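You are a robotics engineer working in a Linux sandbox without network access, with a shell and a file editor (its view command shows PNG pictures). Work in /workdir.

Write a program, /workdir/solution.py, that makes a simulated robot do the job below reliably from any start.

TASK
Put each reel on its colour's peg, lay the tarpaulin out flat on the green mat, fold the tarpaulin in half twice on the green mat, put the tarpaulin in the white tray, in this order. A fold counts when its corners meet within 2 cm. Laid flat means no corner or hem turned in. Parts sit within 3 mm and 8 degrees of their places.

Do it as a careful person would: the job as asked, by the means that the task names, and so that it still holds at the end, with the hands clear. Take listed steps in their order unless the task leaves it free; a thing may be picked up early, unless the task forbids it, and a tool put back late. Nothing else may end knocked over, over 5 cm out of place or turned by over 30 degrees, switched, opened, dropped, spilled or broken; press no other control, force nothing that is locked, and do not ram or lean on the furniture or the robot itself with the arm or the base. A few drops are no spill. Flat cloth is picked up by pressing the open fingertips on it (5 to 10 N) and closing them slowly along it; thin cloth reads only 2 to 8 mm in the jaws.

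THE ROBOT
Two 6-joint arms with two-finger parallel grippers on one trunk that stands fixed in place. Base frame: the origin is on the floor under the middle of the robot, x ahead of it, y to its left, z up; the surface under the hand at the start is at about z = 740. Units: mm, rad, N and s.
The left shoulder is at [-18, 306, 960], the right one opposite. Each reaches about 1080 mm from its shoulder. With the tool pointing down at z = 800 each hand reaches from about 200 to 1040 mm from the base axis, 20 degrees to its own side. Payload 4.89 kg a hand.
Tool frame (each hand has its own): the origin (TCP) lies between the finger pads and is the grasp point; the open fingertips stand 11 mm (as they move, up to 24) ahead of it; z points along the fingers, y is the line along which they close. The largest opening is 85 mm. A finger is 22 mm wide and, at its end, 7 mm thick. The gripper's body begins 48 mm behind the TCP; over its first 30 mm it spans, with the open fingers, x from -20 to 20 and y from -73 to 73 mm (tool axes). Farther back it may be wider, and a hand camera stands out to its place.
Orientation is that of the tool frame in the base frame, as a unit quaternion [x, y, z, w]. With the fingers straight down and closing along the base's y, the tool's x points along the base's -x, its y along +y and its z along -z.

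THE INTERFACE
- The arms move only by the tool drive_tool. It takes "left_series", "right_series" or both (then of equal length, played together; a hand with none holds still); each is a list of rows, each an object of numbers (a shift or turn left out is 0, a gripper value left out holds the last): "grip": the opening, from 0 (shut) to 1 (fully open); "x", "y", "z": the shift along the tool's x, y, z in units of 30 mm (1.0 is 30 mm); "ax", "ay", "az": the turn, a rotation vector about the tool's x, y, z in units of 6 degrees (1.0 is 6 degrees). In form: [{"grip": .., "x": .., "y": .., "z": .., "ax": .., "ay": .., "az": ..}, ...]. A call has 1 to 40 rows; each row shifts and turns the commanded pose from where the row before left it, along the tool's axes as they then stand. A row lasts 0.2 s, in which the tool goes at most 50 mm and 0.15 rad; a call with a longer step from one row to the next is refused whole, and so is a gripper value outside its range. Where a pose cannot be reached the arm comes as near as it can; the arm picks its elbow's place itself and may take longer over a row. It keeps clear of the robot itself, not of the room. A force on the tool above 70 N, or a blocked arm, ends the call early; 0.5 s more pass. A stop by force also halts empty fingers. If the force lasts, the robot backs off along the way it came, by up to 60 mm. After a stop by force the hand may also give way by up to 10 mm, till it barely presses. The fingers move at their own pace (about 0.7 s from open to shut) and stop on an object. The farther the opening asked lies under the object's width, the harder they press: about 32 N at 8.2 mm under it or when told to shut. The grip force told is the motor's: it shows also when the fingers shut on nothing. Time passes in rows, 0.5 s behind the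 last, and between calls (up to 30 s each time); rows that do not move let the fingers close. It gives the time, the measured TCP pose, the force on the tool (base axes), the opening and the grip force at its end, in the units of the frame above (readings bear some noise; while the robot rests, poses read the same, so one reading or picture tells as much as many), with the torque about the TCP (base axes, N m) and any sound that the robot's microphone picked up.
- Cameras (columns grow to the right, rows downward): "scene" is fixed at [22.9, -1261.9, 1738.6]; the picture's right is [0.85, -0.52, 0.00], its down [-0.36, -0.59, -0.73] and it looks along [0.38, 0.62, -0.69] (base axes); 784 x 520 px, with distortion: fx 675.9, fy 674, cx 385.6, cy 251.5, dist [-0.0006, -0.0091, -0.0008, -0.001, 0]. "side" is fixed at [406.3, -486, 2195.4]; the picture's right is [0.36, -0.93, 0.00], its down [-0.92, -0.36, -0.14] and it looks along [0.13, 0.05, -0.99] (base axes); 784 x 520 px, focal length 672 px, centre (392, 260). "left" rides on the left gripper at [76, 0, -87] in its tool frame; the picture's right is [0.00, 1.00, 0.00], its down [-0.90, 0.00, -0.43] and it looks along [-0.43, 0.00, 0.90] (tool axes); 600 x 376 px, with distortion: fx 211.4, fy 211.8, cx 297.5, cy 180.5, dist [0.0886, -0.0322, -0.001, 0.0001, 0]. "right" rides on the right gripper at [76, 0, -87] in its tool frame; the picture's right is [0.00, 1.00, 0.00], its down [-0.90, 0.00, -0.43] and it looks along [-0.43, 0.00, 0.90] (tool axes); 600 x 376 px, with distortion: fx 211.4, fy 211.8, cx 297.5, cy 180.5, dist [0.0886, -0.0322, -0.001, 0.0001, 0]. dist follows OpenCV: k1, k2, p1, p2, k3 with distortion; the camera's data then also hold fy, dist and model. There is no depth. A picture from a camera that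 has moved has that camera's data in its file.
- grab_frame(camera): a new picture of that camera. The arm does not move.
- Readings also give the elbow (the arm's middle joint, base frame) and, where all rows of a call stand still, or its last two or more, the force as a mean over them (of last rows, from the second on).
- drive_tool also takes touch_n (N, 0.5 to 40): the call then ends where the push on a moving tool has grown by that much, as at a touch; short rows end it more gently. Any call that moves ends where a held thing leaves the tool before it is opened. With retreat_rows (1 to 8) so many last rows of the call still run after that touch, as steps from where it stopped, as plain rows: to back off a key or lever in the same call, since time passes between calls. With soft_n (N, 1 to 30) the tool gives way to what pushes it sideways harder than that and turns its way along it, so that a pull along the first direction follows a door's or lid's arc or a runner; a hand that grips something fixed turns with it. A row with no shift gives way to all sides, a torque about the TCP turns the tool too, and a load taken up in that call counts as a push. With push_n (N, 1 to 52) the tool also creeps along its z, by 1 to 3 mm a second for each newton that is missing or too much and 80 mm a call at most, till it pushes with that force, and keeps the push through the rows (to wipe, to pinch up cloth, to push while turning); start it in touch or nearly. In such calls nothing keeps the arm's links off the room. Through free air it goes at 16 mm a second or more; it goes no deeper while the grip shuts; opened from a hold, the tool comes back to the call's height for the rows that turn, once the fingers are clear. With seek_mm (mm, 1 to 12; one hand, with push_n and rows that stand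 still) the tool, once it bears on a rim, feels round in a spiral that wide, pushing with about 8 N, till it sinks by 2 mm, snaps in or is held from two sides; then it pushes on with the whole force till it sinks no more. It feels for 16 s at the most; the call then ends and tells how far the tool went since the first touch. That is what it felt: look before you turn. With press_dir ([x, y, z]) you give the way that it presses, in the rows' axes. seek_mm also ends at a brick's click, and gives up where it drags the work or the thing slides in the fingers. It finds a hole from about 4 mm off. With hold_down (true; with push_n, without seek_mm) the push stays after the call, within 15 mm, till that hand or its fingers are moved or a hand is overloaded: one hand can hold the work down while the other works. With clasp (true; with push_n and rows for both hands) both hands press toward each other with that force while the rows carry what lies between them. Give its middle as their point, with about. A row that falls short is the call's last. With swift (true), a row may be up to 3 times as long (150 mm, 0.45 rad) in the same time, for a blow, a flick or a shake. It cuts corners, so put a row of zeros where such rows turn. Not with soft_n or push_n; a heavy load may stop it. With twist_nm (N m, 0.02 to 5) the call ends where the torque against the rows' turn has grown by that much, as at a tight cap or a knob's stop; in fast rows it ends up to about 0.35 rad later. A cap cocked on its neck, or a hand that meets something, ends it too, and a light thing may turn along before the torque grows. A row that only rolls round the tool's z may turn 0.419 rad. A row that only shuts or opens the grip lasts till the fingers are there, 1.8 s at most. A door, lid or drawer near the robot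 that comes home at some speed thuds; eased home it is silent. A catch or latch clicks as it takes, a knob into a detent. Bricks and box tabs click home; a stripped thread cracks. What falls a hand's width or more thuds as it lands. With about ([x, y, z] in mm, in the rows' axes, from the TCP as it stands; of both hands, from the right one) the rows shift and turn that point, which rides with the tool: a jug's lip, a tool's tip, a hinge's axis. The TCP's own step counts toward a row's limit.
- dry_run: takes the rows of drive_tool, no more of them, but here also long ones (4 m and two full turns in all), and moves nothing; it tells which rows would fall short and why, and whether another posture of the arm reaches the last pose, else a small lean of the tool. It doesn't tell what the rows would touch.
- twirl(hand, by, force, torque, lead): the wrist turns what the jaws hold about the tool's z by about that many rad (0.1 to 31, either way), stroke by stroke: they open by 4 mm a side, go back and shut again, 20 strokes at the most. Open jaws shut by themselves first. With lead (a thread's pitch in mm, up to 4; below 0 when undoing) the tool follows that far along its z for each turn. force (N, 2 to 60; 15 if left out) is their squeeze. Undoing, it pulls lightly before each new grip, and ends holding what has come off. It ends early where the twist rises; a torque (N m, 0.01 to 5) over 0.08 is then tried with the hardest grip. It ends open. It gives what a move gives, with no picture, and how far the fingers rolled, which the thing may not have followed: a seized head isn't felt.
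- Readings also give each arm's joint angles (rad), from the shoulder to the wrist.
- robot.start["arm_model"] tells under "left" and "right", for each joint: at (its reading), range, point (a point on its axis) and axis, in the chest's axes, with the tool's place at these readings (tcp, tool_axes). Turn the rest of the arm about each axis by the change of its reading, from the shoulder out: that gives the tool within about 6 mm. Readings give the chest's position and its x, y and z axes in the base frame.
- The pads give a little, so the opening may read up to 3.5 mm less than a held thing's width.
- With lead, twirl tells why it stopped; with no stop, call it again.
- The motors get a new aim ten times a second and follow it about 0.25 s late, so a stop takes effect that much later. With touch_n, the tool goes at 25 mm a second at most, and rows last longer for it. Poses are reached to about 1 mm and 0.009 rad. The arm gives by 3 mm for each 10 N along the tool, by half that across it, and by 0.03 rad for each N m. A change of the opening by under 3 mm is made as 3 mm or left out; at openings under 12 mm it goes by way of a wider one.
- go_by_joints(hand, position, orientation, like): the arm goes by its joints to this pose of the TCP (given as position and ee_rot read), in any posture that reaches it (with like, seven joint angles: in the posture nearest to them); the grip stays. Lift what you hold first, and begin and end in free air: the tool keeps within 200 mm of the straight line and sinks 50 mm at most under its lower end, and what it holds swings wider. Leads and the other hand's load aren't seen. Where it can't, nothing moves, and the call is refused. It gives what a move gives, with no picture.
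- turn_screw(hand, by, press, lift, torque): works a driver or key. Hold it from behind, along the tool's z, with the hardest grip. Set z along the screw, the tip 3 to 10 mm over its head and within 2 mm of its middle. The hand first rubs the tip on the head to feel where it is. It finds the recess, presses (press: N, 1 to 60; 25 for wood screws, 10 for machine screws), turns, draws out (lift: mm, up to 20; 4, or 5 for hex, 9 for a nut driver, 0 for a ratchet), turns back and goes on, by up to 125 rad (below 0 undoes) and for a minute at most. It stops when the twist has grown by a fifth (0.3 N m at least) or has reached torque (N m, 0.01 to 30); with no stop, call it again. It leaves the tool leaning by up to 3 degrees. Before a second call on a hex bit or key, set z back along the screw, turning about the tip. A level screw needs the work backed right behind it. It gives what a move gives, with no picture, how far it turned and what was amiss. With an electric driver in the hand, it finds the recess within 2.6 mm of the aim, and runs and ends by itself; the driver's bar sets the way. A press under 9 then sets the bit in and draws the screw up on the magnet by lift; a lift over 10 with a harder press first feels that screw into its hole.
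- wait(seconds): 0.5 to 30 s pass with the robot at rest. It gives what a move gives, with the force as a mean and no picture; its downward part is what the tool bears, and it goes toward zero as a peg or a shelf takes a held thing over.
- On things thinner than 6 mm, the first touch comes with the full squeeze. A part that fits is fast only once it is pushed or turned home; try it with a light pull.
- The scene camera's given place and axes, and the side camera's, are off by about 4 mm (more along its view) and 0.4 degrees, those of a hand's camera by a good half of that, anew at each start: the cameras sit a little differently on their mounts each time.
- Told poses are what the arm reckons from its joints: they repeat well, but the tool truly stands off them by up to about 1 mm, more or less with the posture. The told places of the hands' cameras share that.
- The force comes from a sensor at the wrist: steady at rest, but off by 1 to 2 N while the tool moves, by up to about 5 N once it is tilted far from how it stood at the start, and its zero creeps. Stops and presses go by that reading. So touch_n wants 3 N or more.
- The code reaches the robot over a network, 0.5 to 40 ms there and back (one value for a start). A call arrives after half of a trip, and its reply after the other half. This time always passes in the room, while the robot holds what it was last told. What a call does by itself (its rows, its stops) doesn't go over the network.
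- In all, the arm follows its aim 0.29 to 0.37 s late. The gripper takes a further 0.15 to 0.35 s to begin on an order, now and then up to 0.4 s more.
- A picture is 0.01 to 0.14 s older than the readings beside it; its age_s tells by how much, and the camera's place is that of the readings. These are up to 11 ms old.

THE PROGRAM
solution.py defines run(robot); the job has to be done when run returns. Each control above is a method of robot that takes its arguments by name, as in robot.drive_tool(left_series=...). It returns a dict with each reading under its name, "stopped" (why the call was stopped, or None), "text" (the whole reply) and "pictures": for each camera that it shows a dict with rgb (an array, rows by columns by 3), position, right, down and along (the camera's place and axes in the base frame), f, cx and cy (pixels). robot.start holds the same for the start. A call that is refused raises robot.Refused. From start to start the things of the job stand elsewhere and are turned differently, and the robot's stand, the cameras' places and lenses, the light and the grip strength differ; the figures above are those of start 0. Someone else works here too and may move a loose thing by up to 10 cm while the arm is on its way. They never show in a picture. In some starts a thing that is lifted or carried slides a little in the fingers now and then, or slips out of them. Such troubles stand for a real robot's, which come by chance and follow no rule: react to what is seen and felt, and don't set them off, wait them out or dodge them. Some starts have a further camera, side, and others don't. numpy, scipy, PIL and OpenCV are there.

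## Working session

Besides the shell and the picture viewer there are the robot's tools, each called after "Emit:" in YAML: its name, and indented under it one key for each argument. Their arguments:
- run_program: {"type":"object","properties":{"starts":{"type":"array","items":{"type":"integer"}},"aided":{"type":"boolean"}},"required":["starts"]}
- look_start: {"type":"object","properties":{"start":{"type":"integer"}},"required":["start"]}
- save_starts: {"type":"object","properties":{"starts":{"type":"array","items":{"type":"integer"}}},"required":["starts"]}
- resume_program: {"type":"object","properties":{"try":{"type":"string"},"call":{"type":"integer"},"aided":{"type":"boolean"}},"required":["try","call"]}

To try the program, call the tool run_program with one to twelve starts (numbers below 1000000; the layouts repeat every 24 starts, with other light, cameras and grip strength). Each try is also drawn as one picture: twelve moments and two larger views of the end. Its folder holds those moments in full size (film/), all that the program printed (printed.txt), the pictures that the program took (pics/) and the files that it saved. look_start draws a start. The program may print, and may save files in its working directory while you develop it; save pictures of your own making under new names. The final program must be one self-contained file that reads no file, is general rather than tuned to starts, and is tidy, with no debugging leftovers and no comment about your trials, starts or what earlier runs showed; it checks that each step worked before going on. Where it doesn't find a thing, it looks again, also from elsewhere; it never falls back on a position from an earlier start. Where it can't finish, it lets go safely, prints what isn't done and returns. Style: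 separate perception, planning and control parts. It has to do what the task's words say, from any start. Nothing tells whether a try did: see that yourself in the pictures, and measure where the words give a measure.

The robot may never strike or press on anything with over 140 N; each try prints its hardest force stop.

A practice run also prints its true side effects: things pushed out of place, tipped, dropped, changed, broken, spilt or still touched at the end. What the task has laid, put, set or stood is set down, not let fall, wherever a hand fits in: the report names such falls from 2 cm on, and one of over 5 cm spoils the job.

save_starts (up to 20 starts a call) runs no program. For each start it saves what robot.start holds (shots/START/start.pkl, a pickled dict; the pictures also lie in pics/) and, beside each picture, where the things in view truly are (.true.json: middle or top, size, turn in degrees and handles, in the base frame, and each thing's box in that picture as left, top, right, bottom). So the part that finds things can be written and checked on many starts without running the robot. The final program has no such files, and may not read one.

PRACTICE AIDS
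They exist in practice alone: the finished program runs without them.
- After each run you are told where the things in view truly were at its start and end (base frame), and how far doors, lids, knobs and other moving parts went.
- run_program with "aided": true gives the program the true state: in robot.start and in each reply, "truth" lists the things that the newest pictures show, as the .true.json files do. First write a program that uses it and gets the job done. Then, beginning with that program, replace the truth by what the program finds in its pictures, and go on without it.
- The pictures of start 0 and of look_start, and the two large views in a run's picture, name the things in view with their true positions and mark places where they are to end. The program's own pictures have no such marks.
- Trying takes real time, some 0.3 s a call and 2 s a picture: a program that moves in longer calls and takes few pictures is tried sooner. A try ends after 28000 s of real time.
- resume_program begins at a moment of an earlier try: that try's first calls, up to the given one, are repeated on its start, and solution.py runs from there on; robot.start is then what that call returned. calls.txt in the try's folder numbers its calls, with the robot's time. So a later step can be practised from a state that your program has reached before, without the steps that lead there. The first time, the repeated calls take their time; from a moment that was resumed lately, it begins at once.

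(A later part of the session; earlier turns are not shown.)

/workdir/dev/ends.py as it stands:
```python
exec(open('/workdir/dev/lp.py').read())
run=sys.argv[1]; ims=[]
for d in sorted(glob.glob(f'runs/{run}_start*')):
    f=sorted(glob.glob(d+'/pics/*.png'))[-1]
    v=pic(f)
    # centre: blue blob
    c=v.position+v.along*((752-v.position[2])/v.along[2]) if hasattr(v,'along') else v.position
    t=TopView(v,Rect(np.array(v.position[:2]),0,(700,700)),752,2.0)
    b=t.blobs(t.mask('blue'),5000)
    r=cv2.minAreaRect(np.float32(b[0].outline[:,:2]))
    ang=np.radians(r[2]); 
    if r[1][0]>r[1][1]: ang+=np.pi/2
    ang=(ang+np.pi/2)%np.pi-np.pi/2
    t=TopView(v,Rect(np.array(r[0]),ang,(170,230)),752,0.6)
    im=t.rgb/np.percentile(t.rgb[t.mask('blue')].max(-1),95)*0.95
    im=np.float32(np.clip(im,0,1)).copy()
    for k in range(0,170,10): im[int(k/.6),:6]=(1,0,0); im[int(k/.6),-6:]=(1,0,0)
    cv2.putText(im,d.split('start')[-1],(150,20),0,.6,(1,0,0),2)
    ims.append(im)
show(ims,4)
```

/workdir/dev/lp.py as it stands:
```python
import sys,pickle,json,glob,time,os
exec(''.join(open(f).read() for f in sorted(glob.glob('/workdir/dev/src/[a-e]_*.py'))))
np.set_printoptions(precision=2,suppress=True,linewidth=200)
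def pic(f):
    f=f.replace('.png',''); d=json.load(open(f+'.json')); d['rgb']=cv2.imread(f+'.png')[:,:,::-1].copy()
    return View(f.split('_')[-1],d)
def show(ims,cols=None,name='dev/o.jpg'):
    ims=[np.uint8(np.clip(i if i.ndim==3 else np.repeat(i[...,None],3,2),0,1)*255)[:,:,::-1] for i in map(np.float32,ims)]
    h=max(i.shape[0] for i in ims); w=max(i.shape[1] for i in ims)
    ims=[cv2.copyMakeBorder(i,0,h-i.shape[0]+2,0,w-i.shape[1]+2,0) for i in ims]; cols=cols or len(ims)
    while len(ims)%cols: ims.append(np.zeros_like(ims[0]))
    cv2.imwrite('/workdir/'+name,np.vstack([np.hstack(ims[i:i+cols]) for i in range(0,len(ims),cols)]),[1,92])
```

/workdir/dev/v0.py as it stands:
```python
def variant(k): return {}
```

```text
truly, parts that move: spares box left front ear turns from 90 (shut) to 0 (open) degrees: -0 at the start, -0 to -0 on the way, -0 at the end; spares box left side turns from 90 (shut) to 0 (open) degrees: -0 at the start, -0 to -0 on the way, -0 at the end; spares box inner wall turns from 90 (shut) to 0 (open) degrees: -0 at the start, -0 to -0 on the way, -0 at the end; spares box wall top turns from 90 (shut) to 0 (open) degrees: -0 at the start, -0 to -0 on the way, -0 at the end; spares box front wall turns from 90 (shut) to 0 (open) degrees: -0 at the start, -0 to -0 on the way, -0 at the end; spares box left back ear turns from 90 (shut) to 0 (open) degrees: 0 at the start, 0 to 0 on the way, 0 at the end; spares box left lid wing turns from 90 (shut) to 0 (open) degrees: 0 at the start, 0 to 0 on the way, 0 at the end; spares box back wall turns from 90 (shut) to 0 (open) degrees: -0 at the start, -0 to -0 on the way, -0 at the end
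Done.

start 2455: the program ran to its end; ended at 341 s after 174 calls; force stops 0; side effects: none; picture: runs/078_start2455/film.png
truly, at the start (base frame, mm): red strap reel middle [814.0, 46.0, 755.0], turned 126.0 degrees; yellow strap reel middle [698.0, 188.0, 755.0], turned 93.0 degrees; green strap reel middle [709.0, 120.0, 755.0], turned 126.0 degrees; black strap reel middle [641.0, 100.0, 755.0], turned -12.0 degrees; tarpaulin middle [796.0, 516.0, 741.0], its own corners [[959.0, 640.0, 723.0], [620.0, 648.0, 740.0], [621.0, 378.0, 744.0], [980.0, 396.0, 741.0]], 100% lying open; green mat top [760.0, 190.0, 742.0], turned -90.0 degrees; white tray top [803.0, -145.0, 745.0], turned -90.0 degrees; white tray middle [765.0, -145.0, 758.0], turned -90.0 degrees; spare servo middle [682.0, -305.0, 750.0], turned -82.0 degrees
truly, at the end (base frame, mm): red strap reel middle [640.0, -72.0, 758.0], turned 126.0 degrees; yellow strap reel middle [641.0, -121.0, 758.0], turned 93.0 degrees; green strap reel middle [641.0, -169.0, 758.0], turned 135.0 degrees; black strap reel middle [641.0, -219.0, 758.0], turned 18.0 degrees; tarpaulin middle [802.0, -146.0, 752.0], its own corners [[746.0, -54.0, 750.0], [747.0, -61.0, 749.0], [738.0, -64.0, 747.0], [751.0, -65.0, 746.0]], 25% lying open; green mat top [760.0, 190.0, 742.0], turned -90.0 degrees; white tray top [803.0, -145.0, 745.0], turned -90.0 degrees; spare servo middle [682.0, -305.0, 750.0], turned -82.0 degrees; spares box left front ear middle [675.0, -387.0, 741.0], turned to -0.0 degrees (shut 90.0, open 0.0); spares box inner wall middle [616.0, -500.0, 741.0], turned to -0.0 degrees (shut 90.0, open 0.0); spares box wall top middle [645.0, -500.0, 741.0], turned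 to -0.0 degrees (shut 90.0, open 0.0); spares box front wall middle [675.0, -500.0, 741.0], turned to -0.0 degrees (shut 90.0, open 0.0); spares box left side middle [764.0, -387.0, 741.0], turned to -0.0 degrees (shut 90.0, open 0.0); bearing packet middle [790.0, -305.0, 749.0], turned -96.0 degrees
truly, parts that move: spares box left front ear turns from 90 (shut) to 0 (open) degrees: -0 at the start, -0 to -0 on the way, -0 at the end; spares box left side turns from 90 (shut) to 0 (open) degrees: -0 at the start, -0 to -0 on the way, -0 at the end; spares box inner wall turns from 90 (shut) to 0 (open) degrees: -0 at the start, -0 to -0 on the way, -0 at the end; spares box wall top turns from 90 (shut) to 0 (open) degrees: -0 at the start, -0 to -0 on the way, -0 at the end; spares box front wall turns from 90 (shut) to 0 (open) degrees: -0 at the start, -0 to -0 on the way, -0 at the end; spares box left back ear turns from 90 (shut) to 0 (open) degrees: 0 at the start, 0 to 0 on the way, 0 at the end; spares box left lid wing turns from 90 (shut) to 0 (open) degrees: 0 at the start, 0 to 0 on the way, 0 at the end; spares box back wall turns from 90 (shut) to 0 (open) degrees: -0 at the start, -0 to -0 on the way, -0 at the end
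Done.

start 2456: the program ran to its end; ended at 321 s after 170 calls; force stops 0; side effects: none; picture: runs/078_start2456/film.png
truly, at the start (base frame, mm): red strap reel middle [565.0, 49.0, 755.0], turned -35.0 degrees; yellow strap reel middle [624.0, 29.0, 755.0], turned 26.0 degrees; green strap reel middle [508.0, 63.0, 755.0], turned -41.0 degrees; black strap reel middle [523.0, 128.0, 755.0], turned -4.0 degrees; tarpaulin middle [512.0, 473.0, 741.0], its own corners [[688.0, 595.0, 727.0], [359.0, 597.0, 713.0], [326.0, 350.0, 738.0], [687.0, 341.0, 744.0]], 98% lying open; green mat top [560.0, 140.0, 742.0], turned -90.0 degrees; white tray top [603.0, -195.0, 745.0], turned -90.0 degrees; white tray middle [565.0, -195.0, 758.0], turned -90.0 degrees; bearing packet middle [590.0, -355.0, 749.0], turned -96.0 degrees; spare servo middle [482.0, -355.0, 750.0], turned -82.0 degrees; spares box left back ear middle [652.0, -437.0, 741.0], turned to 0.0 degrees (shut 90.0, open 0.0); spares box left lid wing middle [742.0, -447.0, 741.0], turned to 0.0 degrees (shut 90.0, open 0.0); spares box left side middle [564.0, -437.0, 741.0], turned to -0.0 degrees (shut 90.0, open 0.0); spares box left front ear middle [475.0, -437.0, 741.0], turned to -0.0 degrees (shut 90.0, open 0.0)
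truly, at the end (base frame, mm): red strap reel middle [441.0, -121.0, 758.0], turned -36.0 degrees; yellow strap reel middle [440.0, -171.0, 758.0], turned -18.0 degrees; green strap reel middle [440.0, -220.0, 758.0], turned -85.0 degrees; black strap reel middle [441.0, -269.0, 758.0], turned -5.0 degrees; tarpaulin middle [601.0, -193.0, 753.0], its own corners [[541.0, -106.0, 749.0], [542.0, -113.0, 748.0], [541.0, -110.0, 746.0], [555.0, -113.0, 746.0]], 24% lying open; green mat top [560.0, 140.0, 742.0], turned -90.0 degrees; white tray top [603.0, -195.0, 745.0], turned -90.0 degrees; spares box left front ear middle [475.0, -437.0, 741.0], turned to -0.0 degrees (shut 90.0, open 0.0); spare servo middle [482.0, -355.0, 750.0], turned -82.0 degrees; spares box front wall middle [475.0, -550.0, 741.0], turned to -0.0 degrees (shut 90.0, open 0.0); spares box wall top middle [445.0, -550.0, 741.0], turned to -0.0 degrees (shut 90.0, open 0.0); spares box inner wall middle [416.0, -550.0, 741.0], turned to -0.0 degrees (shut 90.0, open 0.0); spares box left side middle [564.0, -437.0, 741.0], turned to -0.0 degrees (shut 90.0, open 0.0); spares box middle [564.0, -550.0, 741.0], turned -90.0 degrees; bearing packet middle [590.0, -355.0, 749.0], turned -96.0 degrees; spares box left back ear middle [652.0, -437.0, 741.0], turned to 0.0 degrees (shut 90.0, open 0.0)
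truly, parts that move: spares box left back ear turns from 90 (shut) to 0 (open) degrees: 0 at the start, 0 to 0 on the way, 0 at the end; spares box left lid wing turns from 90 (shut) to 0 (open) degrees: 0 at the start, 0 to 0 on the way, 0 at the end; spares box left side turns from 90 (shut) to 0 (open) degrees: -0 at the start, -0 to -0 on the way, -0 at the end; spares box left front ear turns from 90 (shut) to 0 (open) degrees: -0 at the start, -0 to -0 on the way, -0 at the end; spares box inner wall turns from 90 (shut) to 0 (open) degrees: -0 at the start, -0 to -0 on the way, -0 at the end; spares box wall top turns from 90 (shut) to 0 (open) degrees: -0 at the start, -0 to -0 on the way, -0 at the end; spares box front wall turns from 90 (shut) to 0 (open) degrees: -0 at the start, -0 to -0 on the way, -0 at the end; spares box right front ear turns from 90 (shut) to 0 (open) degrees: -0 at the start, -0 to -0 on the way, -0 at the end
Done.

start 2457: the program ran to its end; ended at 347 s after 188 calls; force stops 0; side effects: none; picture: runs/078_start2457/film.png
truly, at the start (base frame, mm): red strap reel middle [661.0, 24.0, 755.0], turned -153.0 degrees; yellow strap reel middle [770.0, 135.0, 755.0], turned 167.0 degrees; green strap reel middle [615.0, 103.0, 755.0], turned 127.0 degrees; black strap reel middle [768.0, -3.0, 755.0], turned 47.0 degrees; tarpaulin middle [661.0, 459.0, 741.0], its own corners [[852.0, 592.0, 736.0], [494.0, 596.0, 734.0], [476.0, 336.0, 740.0], [836.0, 326.0, 743.0]], 100% lying open; green mat top [710.0, 140.0, 742.0], turned -90.0 degrees; white tray top [753.0, -195.0, 745.0], turned -90.0 degrees; white tray middle [715.0, -195.0, 758.0], turned -90.0 degrees; spare servo middle [633.0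, -354.0, 750.0], turned -82.0 degrees; bearing packet middle [740.0, -355.0, 749.0], turned -96.0 degrees; spares box left front ear middle [625.0, -437.0, 741.0], turned to -0.0 degrees (shut 90.0, open 0.0); spares box left side middle [714.0, -437.0, 741.0], turned to -0.0 degrees (shut 90.0, open 0.0); spares box left back ear middle [802.0, -437.0, 741.0], turned to 0.0 degrees (shut 90.0, open 0.0); spares box left lid wing middle [892.0, -447.0, 741.0], turned to 0.0 degrees (shut 90.0, open 0.0); spares box front wall middle [625.0, -550.0, 741.0], turned to -0.0 degrees (shut 90.0, open 0.0); spares box wall top middle [595.0, -550.0, 741.0], turned to -0.0 degrees (shut 90.0, open 0.0)
truly, at the end (base frame, mm): red strap reel middle [590.0, -121.0, 758.0], turned -154.0 degrees; yellow strap reel middle [591.0, -170.0, 758.0], turned 167.0 degrees; green strap reel middle [590.0, -219.0, 758.0], turned 127.0 degrees; black strap reel middle [590.0, -269.0, 758.0], turned 46.0 degrees; tarpaulin middle [757.0, -194.0, 752.0], its own corners [[699.0, -104.0, 750.0], [699.0, -111.0, 748.0], [698.0, -109.0, 746.0], [710.0, -112.0, 746.0]], 25% lying open; green mat top [710.0, 140.0, 742.0], turned -90.0 degrees; white tray top [753.0, -195.0, 745.0], turned -90.0 degrees; spare servo middle [633.0, -354.0, 750.0], turned -82.0 degrees; spares box left front ear middle [625.0, -437.0, 741.0], turned to -0.0 degrees (shut 90.0, open 0.0); spares box inner wall middle [566.0, -550.0, 741.0], turned to -0.0 degrees (shut 90.0, open 0.0); spares box wall top middle [595.0, -550.0, 741.0], turned to -0.0 degrees (shut 90.0, open 0.0); spares box front wall middle [625.0, -550.0, 741.0], turned to -0.0 degrees (shut 90.0, open 0.0); spares box left side middle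 [714.0, -437.0, 741.0], turned to -0.0 degrees (shut 90.0, open 0.0); bearing packet middle [740.0, -355.0, 749.0], turned -96.0 degrees; white tray middle [715.0, -195.0, 758.0], turned -90.0 degrees; spares box middle [714.0, -550.0, 741.0], turned -90.0 degrees
truly, parts that move: spares box left front ear turns from 90 (shut) to 0 (open) degrees: -0 at the start, -0 to -0 on the way, -0 at the end; spares box left side turns from 90 (shut) to 0 (open) degrees: -0 at the start, -0 to -0 on the way, -0 at the end; spares box left back ear turns from 90 (shut) to 0 (open) degrees: 0 at the start, 0 to 0 on the way, 0 at the end; spares box left lid wing turns from 90 (shut) to 0 (open) degrees: 0 at the start, 0 to 0 on the way, 0 at the end; spares box front wall turns from 90 (shut) to 0 (open) degrees: -0 at the start, -0 to -0 on the way, -0 at the end; spares box wall top turns from 90 (shut) to 0 (open) degrees: -0 at the start, -0 to -0 on the way, -0 at the end; spares box inner wall turns from 90 (shut) to 0 (open) degrees: -0 at the start, -0 to -0 on the way, -0 at the end; spares box right front ear turns from 90 (shut) to 0 (open) degrees: -0 at the start, -0 to -0 on the way, -0 at the end
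Done.

start 2458: the program ran to its end; ended at 336 s after 176 calls; force stops 0; side effects: none; picture: runs/078_start2458/film.png
truly, at the start (base frame, mm): red strap reel middle [689.0, 93.0, 755.0], turned 13.0 degrees; yellow strap reel middle [779.0, 223.0, 755.0], turned -94.0 degrees; green strap reel middle [794.0, 128.0, 755.0], turned 144.0 degrees; black strap reel middle [714.0, 148.0, 755.0], turned -67.0 degrees; tarpaulin middle [719.0, 521.0, 741.0], its own corners [[893.0, 642.0, 715.0], [558.0, 648.0, 764.0], [538.0, 392.0, 745.0], [899.0, 396.0, 743.0]], 98% lying open; green mat top [710.0, 190.0, 742.0], turned -90.0 degrees; white tray top [753.0, -145.0, 745.0], turned -90.0 degrees; white tray middle [715.0, -145.0, 758.0], turned -90.0 degrees; spare servo middle [632.0, -305.0, 750.0], turned -82.0 degrees; bearing packet middle [740.0, -305.0, 749.0], turned -96.0 degrees
truly, at the end (base frame, mm): red strap reel middle [590.0, -72.0, 758.0], turned 13.0 degrees; yellow strap reel middle [590.0, -121.0, 758.0], turned -94.0 degrees; green strap reel middle [591.0, -169.0, 758.0], turned 143.0 degrees; black strap reel middle [591.0, -218.0, 758.0], turned -68.0 degrees; tarpaulin middle [750.0, -145.0, 752.0], its own corners [[699.0, -54.0, 751.0], [698.0, -60.0, 750.0], [691.0, -60.0, 748.0], [697.0, -64.0, 746.0]], 25% lying open; green mat top [710.0, 190.0, 742.0], turned -90.0 degrees; white tray top [753.0, -145.0, 745.0], turned -90.0 degrees; spare servo middle [632.0, -305.0, 750.0], turned -82.0 degrees; spares box left front ear middle [625.0, -387.0, 741.0], turned to -0.0 degrees (shut 90.0, open 0.0); spares box inner wall middle [566.0, -500.0, 741.0], turned to -0.0 degrees (shut 90.0, open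 0.0); spares box wall top middle [595.0, -500.0, 741.0], turned to -0.0 degrees (shut 90.0, open 0.0); spares box front wall middle [625.0, -500.0, 741.0], turned to -0.0 degrees (shut 90.0, open 0.0); spares box left side middle [714.0, -387.0, 741.0], turned to -0.0 degrees (shut 90.0, open 0.0); bearing packet middle [740.0, -305.0, 749.0], turned -96.0 degrees; spares box middle [714.0, -500.0, 741.0], turned -90.0 degrees; spares box right front ear middle [625.0, -613.0, 741.0], turned to -0.0 degrees (shut 90.0, open 0.0)
truly, parts that move: spares box left front ear turns from 90 (shut) to 0 (open) degrees: -0 at the start, -0 to -0 on the way, -0 at the end; spares box left side turns from 90 (shut) to 0 (open) degrees: -0 at the start, -0 to -0 on the way, -0 at the end; spares box inner wall turns from 90 (shut) to 0 (open) degrees: -0 at the start, -0 to -0 on the way, -0 at the end; spares box wall top turns from 90 (shut) to 0 (open) degrees: -0 at the start, -0 to -0 on the way, -0 at the end; spares box front wall turns from 90 (shut) to 0 (open) degrees: -0 at the start, -0 to -0 on the way, -0 at the end; spares box left back ear turns from 90 (shut) to 0 (open) degrees: 0 at the start, 0 to 0 on the way, 0 at the end; spares box left lid wing turns from 90 (shut) to 0 (open) degrees: 0 at the start, 0 to 0 on the way, 0 at the end; spares box right side turns from 90 (shut) to 0 (open) degrees: -0 at the start, -0 to -0 on the way, -0 at the end
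Done.

start 2459: the program ran to its end; ended at 328 s after 167 calls; force stops 0; side effects: none; picture: runs/078_start2459/film.png
truly, at the start (base frame, mm): red strap reel middle [861.0, 227.0, 755.0], turned 114.0 degrees; yellow strap reel middle [831.0, 55.0, 755.0], turned -160.0 degrees; green strap reel middle [770.0, 235.0, 755.0], turned -39.0 degrees; black strap reel middle [821.0, 147.0, 755.0], turned 113.0 degrees; tarpaulin middle [860.0, 553.0, 741.0], its own corners [[1050.0, 689.0, 740.0], [690.0, 696.0, 736.0], [675.0, 426.0, 744.0], [1036.0, 419.0, 741.0]], 100% lying open; green mat top [810.0, 240.0, 742.0], turned -90.0 degrees; white tray top [853.0, -95.0, 745.0], turned -90.0 degrees; spare servo middle [732.0, -255.0, 750.0], turned -82.0 degrees; white tray middle [815.0, -95.0, 758.0], turned -90.0 degrees; spares box left front ear middle [725.0, -337.0, 741.0], turned to -0.0 degrees (shut 90.0, open 0.0); bearing packet middle [840.0, -255.0, 749.0], turned -96.0 degrees; spares box left side middle [814.0, -337.0, 741.0], turned to -0.0 degrees (shut 90.0, open 0.0)
truly, at the end (base frame, mm): red strap reel middle [690.0, -21.0, 758.0], turned 114.0 degrees; yellow strap reel middle [689.0, -71.0, 758.0], turned -160.0 degrees; green strap reel middle [690.0, -120.0, 758.0], turned -40.0 degrees; black strap reel middle [689.0, -169.0, 758.0], turned 112.0 degrees; tarpaulin middle [855.0, -91.0, 753.0], its own corners [[800.0, -2.0, 750.0], [799.0, -10.0, 749.0], [799.0, -4.0, 748.0], [807.0, -9.0, 746.0]], 24% lying open; green mat top [810.0, 240.0, 742.0], turned -90.0 degrees; white tray top [853.0, -95.0, 745.0], turned -90.0 degrees; spare servo middle [732.0, -255.0, 750.0], turned -82.0 degrees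; spares box inner wall middle [666.0, -450.0, 741.0], turned to -0.0 degrees (shut 90.0, open 0.0); spares box left front ear middle [725.0, -337.0, 741.0], turned to -0.0 degrees (shut 90.0, open 0.0); spares box wall top middle [695.0, -450.0, 741.0], turned to -0.0 degrees (shut 90.0, open 0.0); spares box front wall middle [725.0, -450.0, 741.0], turned to -0.0 degrees (shut 90.0, open 0.0)
truly, parts that move: spares box left front ear turns from 90 (shut) to 0 (open) degrees: -0 at the start, -0 to -0 on the way, -0 at the end; spares box left side turns from 90 (shut) to 0 (open) degrees: -0 at the start, -0 to -0 on the way, -0 at the end; spares box inner wall turns from 90 (shut) to 0 (open) degrees: -0 at the start, -0 to -0 on the way, -0 at the end; spares box wall top turns from 90 (shut) to 0 (open) degrees: -0 at the start, -0 to -0 on the way, -0 at the end; spares box front wall turns from 90 (shut) to 0 (open) degrees: -0 at the start, -0 to -0 on the way, -0 at the end; spares box left back ear turns from 90 (shut) to 0 (open) degrees: 0 at the start, 0 to 0 on the way, 0 at the end; spares box left lid wing turns from 90 (shut) to 0 (open) degrees: 0 at the start, 0 to 0 on the way, 0 at the end; spares box back wall turns from 90 (shut) to 0 (open) degrees: -0 at the start, -0 to -0 on the way, -0 at the end
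Done.
```

```bash
cd /workdir && cmp solution.py dev/final_077.py && echo same && wc -l solution.py && python3 dev/ends.py 078 && ls -la dev/o.jpg
```

```text
same
2010 solution.py
-rw-r--r-- 1 agent agent 224321 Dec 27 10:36 dev/o.jpg
```

View /workdir/dev/o.jpg

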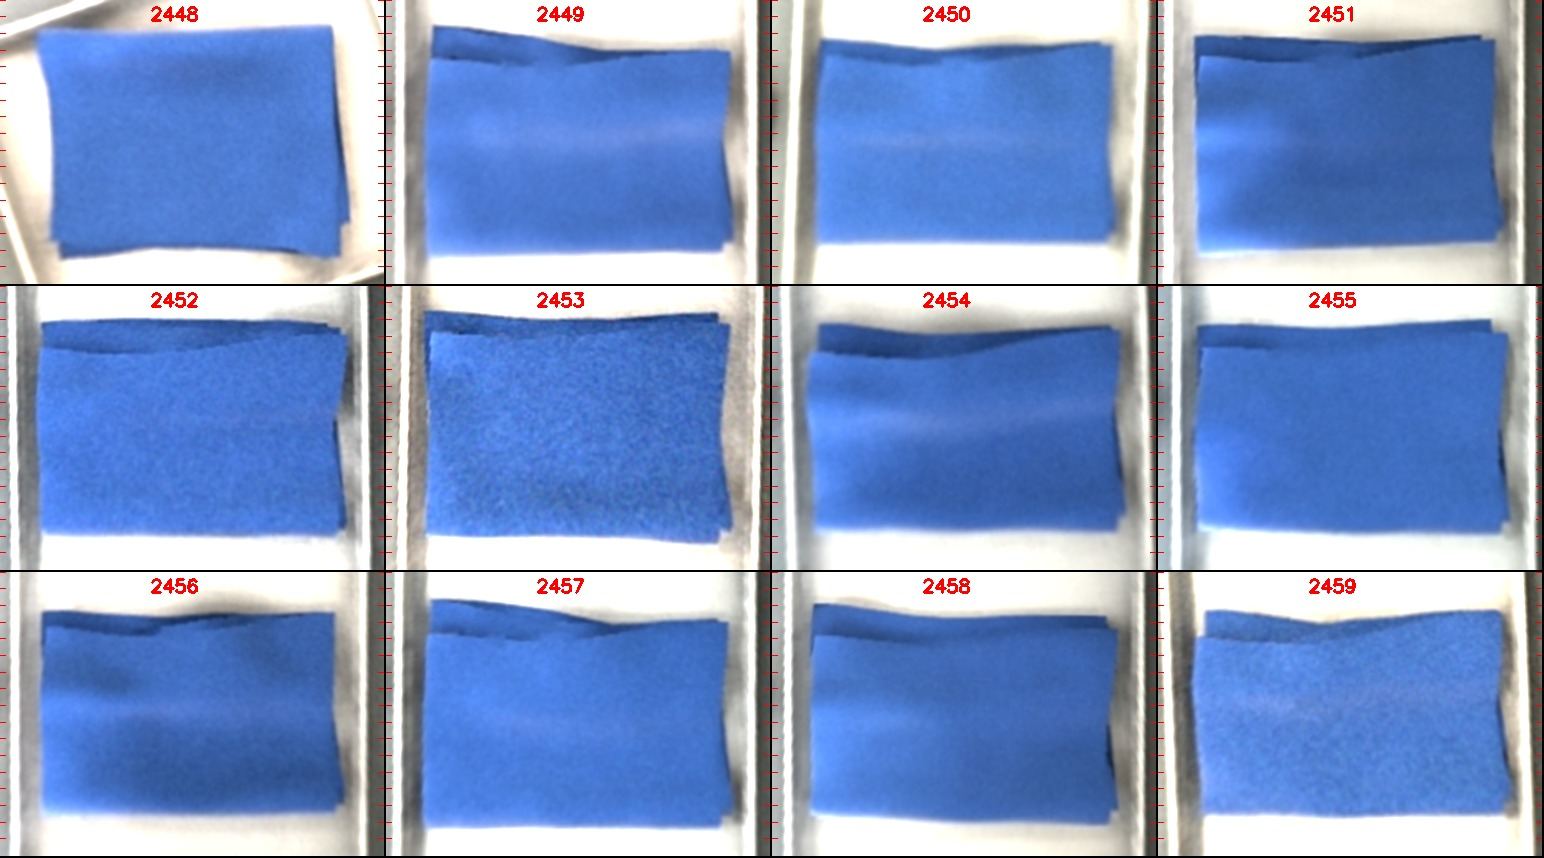

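```bash
cd /workdir && cat dev/ends.py && ls && ls dev | head -100
```

```text
exec(open('/workdir/dev/lp.py').read())
run=sys.argv[1]; ims=[]
for d in sorted(glob.glob(f'runs/{run}_start*')):
    f=sorted(glob.glob(d+'/pics/*.png'))[-1]
    v=pic(f)
    # centre: blue blob
    c=v.position+v.along*((752-v.position[2])/v.along[2]) if hasattr(v,'along') else v.position
    t=TopView(v,Rect(np.array(v.position[:2]),0,(700,700)),752,2.0)
    b=t.blobs(t.mask('blue'),5000)
    r=cv2.minAreaRect(np.float32(b[0].outline[:,:2]))
    ang=np.radians(r[2]); 
    if r[1][0]>r[1][1]: ang+=np.pi/2
    ang=(ang+np.pi/2)%np.pi-np.pi/2
    t=TopView(v,Rect(np.array(r[0]),ang,(170,230)),752,0.6)
    im=t.rgb/np.percentile(t.rgb[t.mask('blue')].max(-1),95)*0.95
    im=np.float32(np.clip(im,0,1)).copy()
    for k in range(0,170,10): im[int(k/.6),:6]=(1,0,0); im[int(k/.6),-6:]=(1,0,0)
    cv2.putText(im,d.split('start')[-1],(150,20),0,.6,(1,0,0),2)
    ims.append(im)
show(ims,4)
dev
pics
runs
shots
solution.py
start0
_x.py
build.sh
callno.py
cam0.py
crease.py
crop.py
dr.sh
dry_rows.pkl
e1.py
e10.py
e2.py
e3.py
e4.py
e5.py
e6.py
e7.py
e8.py
e9.py
ed.py
ends.py
f1.py
f1b.py
final_059.py
final_064.py
final_068.py
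final_077.py
gaps.py
last.sh
lay.py
lean.py
lg.sh
lib0.py
lp.py
m2.sh
m_scene0.jpg
m_scene1.jpg
m_side0.jpg
m_side1.jpg
mo.py
mont.py
o.jpg
o2.jpg
own.py
pair.py
resid.py
seq.py
sheets.py
show.sh
sidep.py
skew.py
sm.py
src
src_bak1
src_ctx10a
src_ctx11a
src_ctx12a
src_ctx13a
src_ctx13b
src_ctx14a
src_ctx15a
src_ctx16a
src_ctx17a
src_ctx5
src_ctx6
src_ctx7
src_ctx9a
stag.py
summ.py
t1.py
t10.py
t11.py
t12.py
t13.py
t14.py
t15.py
t16.py
t17.py
t18.py
t19.py
t2.py
t20.py
t21.py
t22.py
t23.py
t24.py
t25.py
t26.py
t27.py
t28.py
t29.py
t3.py
t30.py
t31.py
t32.py
t4.py
t40.py
t41.py
t42.py
t5.py
t50.py
```

```bash
cd /workdir && ls dev/src && wc -l dev/src/* && cat dev/build.sh && cat dev/crease.py && cat dev/lp.py && cat runs/078_start2457*/printed.txt
```

```text
a_head.py
b_perception.py
c_planning.py
d_control.py
e_job.py
z_harness.py
   162 dev/src/a_head.py
   401 dev/src/b_perception.py
   615 dev/src/c_planning.py
   339 dev/src/d_control.py
   493 dev/src/e_job.py
    94 dev/src/z_harness.py
  2104 total
#!/bin/bash
# build.sh [variant file] : dev build ; build.sh final : clean build
cd /workdir
if [ "$1" = final ]; then cat dev/src/[a-e]_*.py > solution.py; else cat dev/src/[a-e]_*.py dev/src/z_harness.py ${1:-dev/v0.py} > solution.py; fi
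python3 -c "import ast;ast.parse(open('/workdir/solution.py').read())" && wc -l solution.py; date
exec(open('dev/lp.py').read())
import ast
def tool(f):
    d=json.load(open(f.replace('.png','.json'))); r,dn,al=(np.array(d[k]) for k in ('right','down','along'))
    x=unit(-0.9*dn-0.43*al); z=unit(-0.43*dn+0.9*al)
    return np.array(d['position'])-76*x+87*z+24.2*z, np.column_stack([x,r,z])
def nums(s): return [float(x) for x in re.findall(r'-?\d+\.?\d*(?:e-?\d+)?',s)]
def cases():
    for lf in sorted(glob.glob('runs/0[4-6]*_start*/log.txt')):
        L=open(lf).read().split('\n'); d=os.path.dirname(lf)
        idx=[i for i,l in enumerate(L) if l.startswith('OFFS') and 'None other' not in l]
        f2=[l for l in L if l.startswith('TARP f2')]
        if not idx or not f2: continue
        i=idx[-1]; side=int(L[i].split()[1]); hand='left' if side>0 else 'right'
        # skip runs in which another correction followed the last look
        nxt=[l for l in L[i+1:i+3] if l.startswith('  #')]
        if nxt and ' 1 rows' not in nxt[0]: continue
        off=nums(L[i].split('[')[1].split(']')[0]); fl=float(L[i].split('flap ')[1].split()[0])
        M=[l for l in L if l.startswith('CALIB '+hand) and 'None' not in l.split('{')[0]]
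        if not M: continue
        M=np.array(nums(M[-1].split('[')[1].split(']')[0]))
        k=sum(1 for l in L[:i] if l.endswith('grab '+hand))
        fs=[f for f in sorted(glob.glob(d+f'/pics/*_{hand}.png')) if '/000_' not in f]
        if len(fs)<k: continue
        c=np.array(ast.literal_eval(f2[0].split(' ',2)[2].split(' top')[0]),float)
        sh=[l for l in L[:i] if l.startswith('SHEET 1')][-1]
        yield dict(d=d,f=fs[k-1],M=M,side=side,off=off,flap=fl,c=c,lean=float(L[i].split('lean ')[1]),sheet=sh,f2=[l for l in L if l.startswith('SHEET 2')][0])
def bulge(v,t,u,side,z=750,show_=None):
    top=TopView(v.past_fingertips(),Rect(t-70*u,bearing(u),(220,140)),z,0.7)
    p=top.blobs(top.mask('blue'),500,gap=3,speck=0)
    a,b=Rect(t,bearing(u),(0,0)).local(p[0].outline).T
    return top,a,b*side
if __name__=='__main__':
    R=[];ims=[]
    for k in cases():
        v=pic(k['f']).remounted(k['M']); t,A=tool(k['f']); side=k['side']
        u=unit(at_height(A[:,1],0)); u*=np.sign(u@np.array([1,-.3,0]))
        corner=find_corner(v,at_height(t+u*(k['flap']+4)+side*22*left_of(u),744),unit(u+side*left_of(u)))
        if corner is None: continue
        top,a,b=bulge(v,t,u,side)
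        sel=(b>0)&(b<15); bu=a[sel].min() if sel.any() else np.nan
        c=k['c']; e=(c[:2]-c[2])@u; D=(corner-t)@u-bu
        print(k['d'][5:],k['f'][-13:-4],'lean %.1f slant %.2f'%(k['lean'],A[2,0]),'off',k['off'][0],'flap',k['flap'],'D %.1f'%D,'e0,e1,e3',e.round(),((c[3]-c[2])@u).round(),'L',k['sheet'].split('[')[3].split(']')[0])
        R.append((k['off'][0],D,*e,A[2,0],k['flap'])); ims.append(top.rgb*0.35)
    pickle.dump(R,open('/tmp/R.pk','wb')); show([cv2.resize(i,None,fx=.7,fy=.7) for i in ims[-24:]],8)
import sys,pickle,json,glob,time,os
exec(''.join(open(f).read() for f in sorted(glob.glob('/workdir/dev/src/[a-e]_*.py'))))
np.set_printoptions(precision=2,suppress=True,linewidth=200)
def pic(f):
    f=f.replace('.png',''); d=json.load(open(f+'.json')); d['rgb']=cv2.imread(f+'.png')[:,:,::-1].copy()
    return View(f.split('_')[-1],d)
def show(ims,cols=None,name='dev/o.jpg'):
    ims=[np.uint8(np.clip(i if i.ndim==3 else np.repeat(i[...,None],3,2),0,1)*255)[:,:,::-1] for i in map(np.float32,ims)]
    h=max(i.shape[0] for i in ims); w=max(i.shape[1] for i in ims)
    ims=[cv2.copyMakeBorder(i,0,h-i.shape[0]+2,0,w-i.shape[1]+2,0) for i in ims]; cols=cols or len(ims)
    while len(ims)%cols: ims.append(np.zeros_like(ims[0]))
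    cv2.imwrite('/workdir/'+name,np.vstack([np.hstack(ims[i:i+cols]) for i in range(0,len(ims),cols)]),[1,92])
Done.
```

```bash
cd /workdir && grep -n "^class \|^def \|^    def \|^# ---\|^# ===" solution.py
```

```text
44:class Failed(Exception):
48:# ======================================================================
50:# ======================================================================
56:def length(vector):
60:def unit(vector):
64:def heading(angle):
68:def bearing(vector):
72:def left_of(vector):
76:def wrap(angle):
80:def at_height(point, z):
84:def apart(first, second):
89:def turn(rotation_vector):
93:def tilt(lean):
98:def pointing(yaw, lean=(0.0, 0.0)):
104:def yaw_and_lean(axes):
110:def finger_length(opening):
115:def tips_at(point, axes, opening=0.0):
120:def raised(pose, height):
124:class Rect:
127:    def __init__(self, centre, angle, size):
135:    def around(cls, points):
139:    def at(self, a, b, z=0.0):
142:    def local(self, points):
145:    def corners(self):
149:    def margin(self, points):
153:    def grown(self, margin):
156:    def facing(self, direction):
163:# ======================================================================
165:# ======================================================================
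174:def greenness(rgb):
178:class View:
181:    def __init__(self, camera, picture):
195:    def remounted(self, mount):
202:    def past_fingertips(self):
208:    def project(self, points):
222:    def sample(self, points):
228:    def on_plane(self, pixels, z):
235:class TopView:
238:    def __init__(self, view, area, z, step=1.0):
246:    def mask(self, colour):
266:    def columns(self, columns):
276:    def blobs(self, mask, least_area, gap=3.0, speck=3.0):
290:    def _disc(self, diameter):
295:def find_mat(views):
311:def shades(colour):
316:def round_patches(view, area, colour, z, ignored=()):
325:def find_pegs(view, area):
329:    def unevenness(places):
339:def peg_columns(peg, margin):
343:def find_reel(view, area, colour, pegs, vain_places):
351:def find_fallen_reel(view, guess, colour, pegs, seated):
371:def find_circle(view, guess, radius):
396:def find_round_top(view, guess, colour, radius, reach):
403:def find_near_pegs(view, pegs, seated):
414:def find_near_reel(view, guess, colour, pegs, seated):
425:def fit_mount(sightings):
435:    def misfit(x):
447:def reel_is_seated(view, peg, colour):
457:def tray_beside(pegs, side):
467:def find_tray(view, pegs):
469:    def whiteness(tray):
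478:def find_table_edge(view, mat, side):
494:def corner_of(outline, outward):
508:def find_sheet(view, expected, z):
520:def is_whole(view, expected, sheet):
526:def sheet_with(corners, outline):
533:def straightened(sheet, lengths):
541:def sheet_facing(sheet, direction):
548:def find_corner(view, guess, outward):
556:def find_crease(view, held, side):
564:# ======================================================================
566:# ======================================================================
608:class Arm:
617:    def __init__(self, hand, start):
621:    def facing(self, pose):
626:    def links(self, pose, reserve=0.0):
648:class Workspace:
651:    def __init__(self, start, mat, tarp):
656:    def hands_near(self, point):
659:    def fits(self, hand, poses, reserve=0.0):
666:    def gap(self, poses):
673:    def routes(self, starts, goals):
687:    def parking(self, hand, now, other, other_poses):
699:    def look_pose(self, hand, point, height, yaw, ahead=0.0):
710:def cheapest(options):
715:def reel_pose(centre, axes):
720:def camera_over(point, pose):
725:def plan_reel(space, hands, reel, peg, others, tray):
727:    def usable(hand, place, axes):
732:    def room(yaw):
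754:def rescue_pose(centre, yaw, lean=0.0):
760:def past_walls(tray, reel, point):
766:def finger_room(tray, reel, columns, centre, yaw, opening):
779:def plan_rescue(space, hands, reel, upright, columns, tray, tried):
804:def plan_nudge(space, hands, reel, columns, tray):
806:    def openness(angle):
821:def _free_place(space, hand, leans, others):
837:def trailing(now, spot, legs):
851:def _press_paths(space, hand, points, angles):
863:def plan_pull(space, now, goal):
869:    def misfit(legs, spot, goal):
892:def slack(corners, size):
898:def plan_stretch(space, sheet, size, axis):
918:def track_poses(spot, axes, direction, track):
924:def fold_line(sheet):
940:def lower_layer_shift(sheet, direction):
948:def hang_and_lay(hang, end):
956:def fold_plans(space, sheet, reserve=0.0):
983:def _fold_holds(space, hand, spot, inward, direction, track, reserve):
994:def place_for_fold(space, now):
1010:def plan_shift(space, stages, lead):
1022:def near_hem(sheet):
1028:def over_the_edge(sheet, edge, side, overhangs):
1036:def hem_pose(grip, station):
1045:def hem_paths(grips, stations):
1049:def scoop(grasp):
1055:def closing(grasp):
1061:def hem_plans(space, asides, grasp, stations):
1076:def both_corners(sheet):
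1081:def flap(sheet, grasp):
1086:def plan_landing(sheet, side):
1098:def fold_over(start, end, peak):
1107:def second_fold_plans(space, sheet, grasp, side):
1122:def corrected(plan, ahead, aside):
1129:def laid_in_the_bay(start, sheet, bay):
1142:def drawn_into_the_bay(start, aside, sheet, bay):
1156:def both_reach(space, bay):
1162:def stow_plans(space, sheet, grasp, bay):
1171:def plan_half_turn(space, now):
1179:# ======================================================================
1181:# ======================================================================
1197:def rows_along(starts, paths, step, swing=0.141):
1216:class Rig:
1219:    def __init__(self, robot):
1225:    def pose(self, hand):
1229:    def opening(self, hand):
1232:    def force(self, hand):
1235:    def tips(self, hand):
1239:    def view(self, camera):
1244:    def drive(self, rows, **options):
1253:    def follow(self, paths, step=FREE_STEP, opening=None, **options):
1260:    def keeps_to(self, paths, step):
1266:    def hold_still(self, hands, rows, **options):
1269:    def grip(self, hands, opening, **options):
1272:    def rise(self, hands, opening=None):
1278:    def travel(self, goals, opening=None):
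1293:    def miss(self, goals):
1296:    def make_room(self, paths, room=50):
1306:    def park(self, hand, other_poses):
1312:    def look(self, hands, point, height, yaw, ahead=0.0):
1322:    def press(self, poses, opening, force):
1333:    def draw(self, paths, **options):
1339:    def slide(self, plan, opening=SLIDE_OPENING):
1345:    def pull(self, plan):
1360:    def pinch(self, plan):
1369:    def holds_cloth(self, hands, least=1.2):
1372:    def unpinch(self, plan):
1379:    def tauten(self, spots):
1390:    def carry(self, paths):
1408:    def tent(self, plan):
1417:    def put_back(self, plan):
1423:    def let_slip(self, hands, opening):
1429:    def reaches(self, paths):
1438:    def take_hem(self, plan, layers):
1449:    def leave_hem(self, plan):
1454:    def lay_hem(self, plan):
1462:    def work_jaws(self, grips, stations):
1470:    def take_reel(self, hand, pose, opening=REEL_OPENING, spare=3.0):
1484:    def holds_reel(self, hand):
1487:    def holds_reel_by_its_ends(self, hand):
1490:    def seat_reel(self, hand, pose):
1504:    def set_down(self, hand, pose=None):
1514:def other_hand(hand):
1518:# ======================================================================
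1520:# ======================================================================
1530:class Job:
1533:    def __init__(self, robot):
1543:    def steps(self):
1552:    def search(self, find, point, height, what, yaw=None):
1564:    def survey(self):
1589:    def locate_tray(self):
1599:    def note_reels(self, view, area):
1605:    def calibrate(self, hand):
1621:    def note_pegs(self, found):
1630:    def put_on_peg(self, colour):
1654:    def look_for_reel(self, colour):
1668:    def sits_on_peg(self, colour):
1675:    def reel_plan(self, colour):
1682:    def inspect_reel(self, colour):
1706:    def rescue(self, colour, square, upright):
1733:    def nudge(self, colour, square, columns):
1743:    def carry_reel(self, colour, plan):
1756:    def seat(self, colour, plan):
1773:    def measure(self, expected):
1787:    def slide(self, plan):
1793:    def pull(self, now):
1802:    def arrange(self):
1819:    def lay_out(self):
1828:    def corner_gaps(self, plan):
1845:    def fold(self):
1862:    def check_fold(self, expected):
1867:    def check_shape(self, place, where):
1875:    def half_turn(self):
1879:    def loose_side(self):
1883:    def jut_out(self, flat, overhangs):
1906:    def carry_by_hem(self, overhangs, plans):
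1927:    def fold_again(self):
1939:    def match_corners(self, plan, side):
1958:    def corner_offset(self, plan, side):
1973:    def stow(self):
1987:    def let_go(self):
1998:def run(robot):
```

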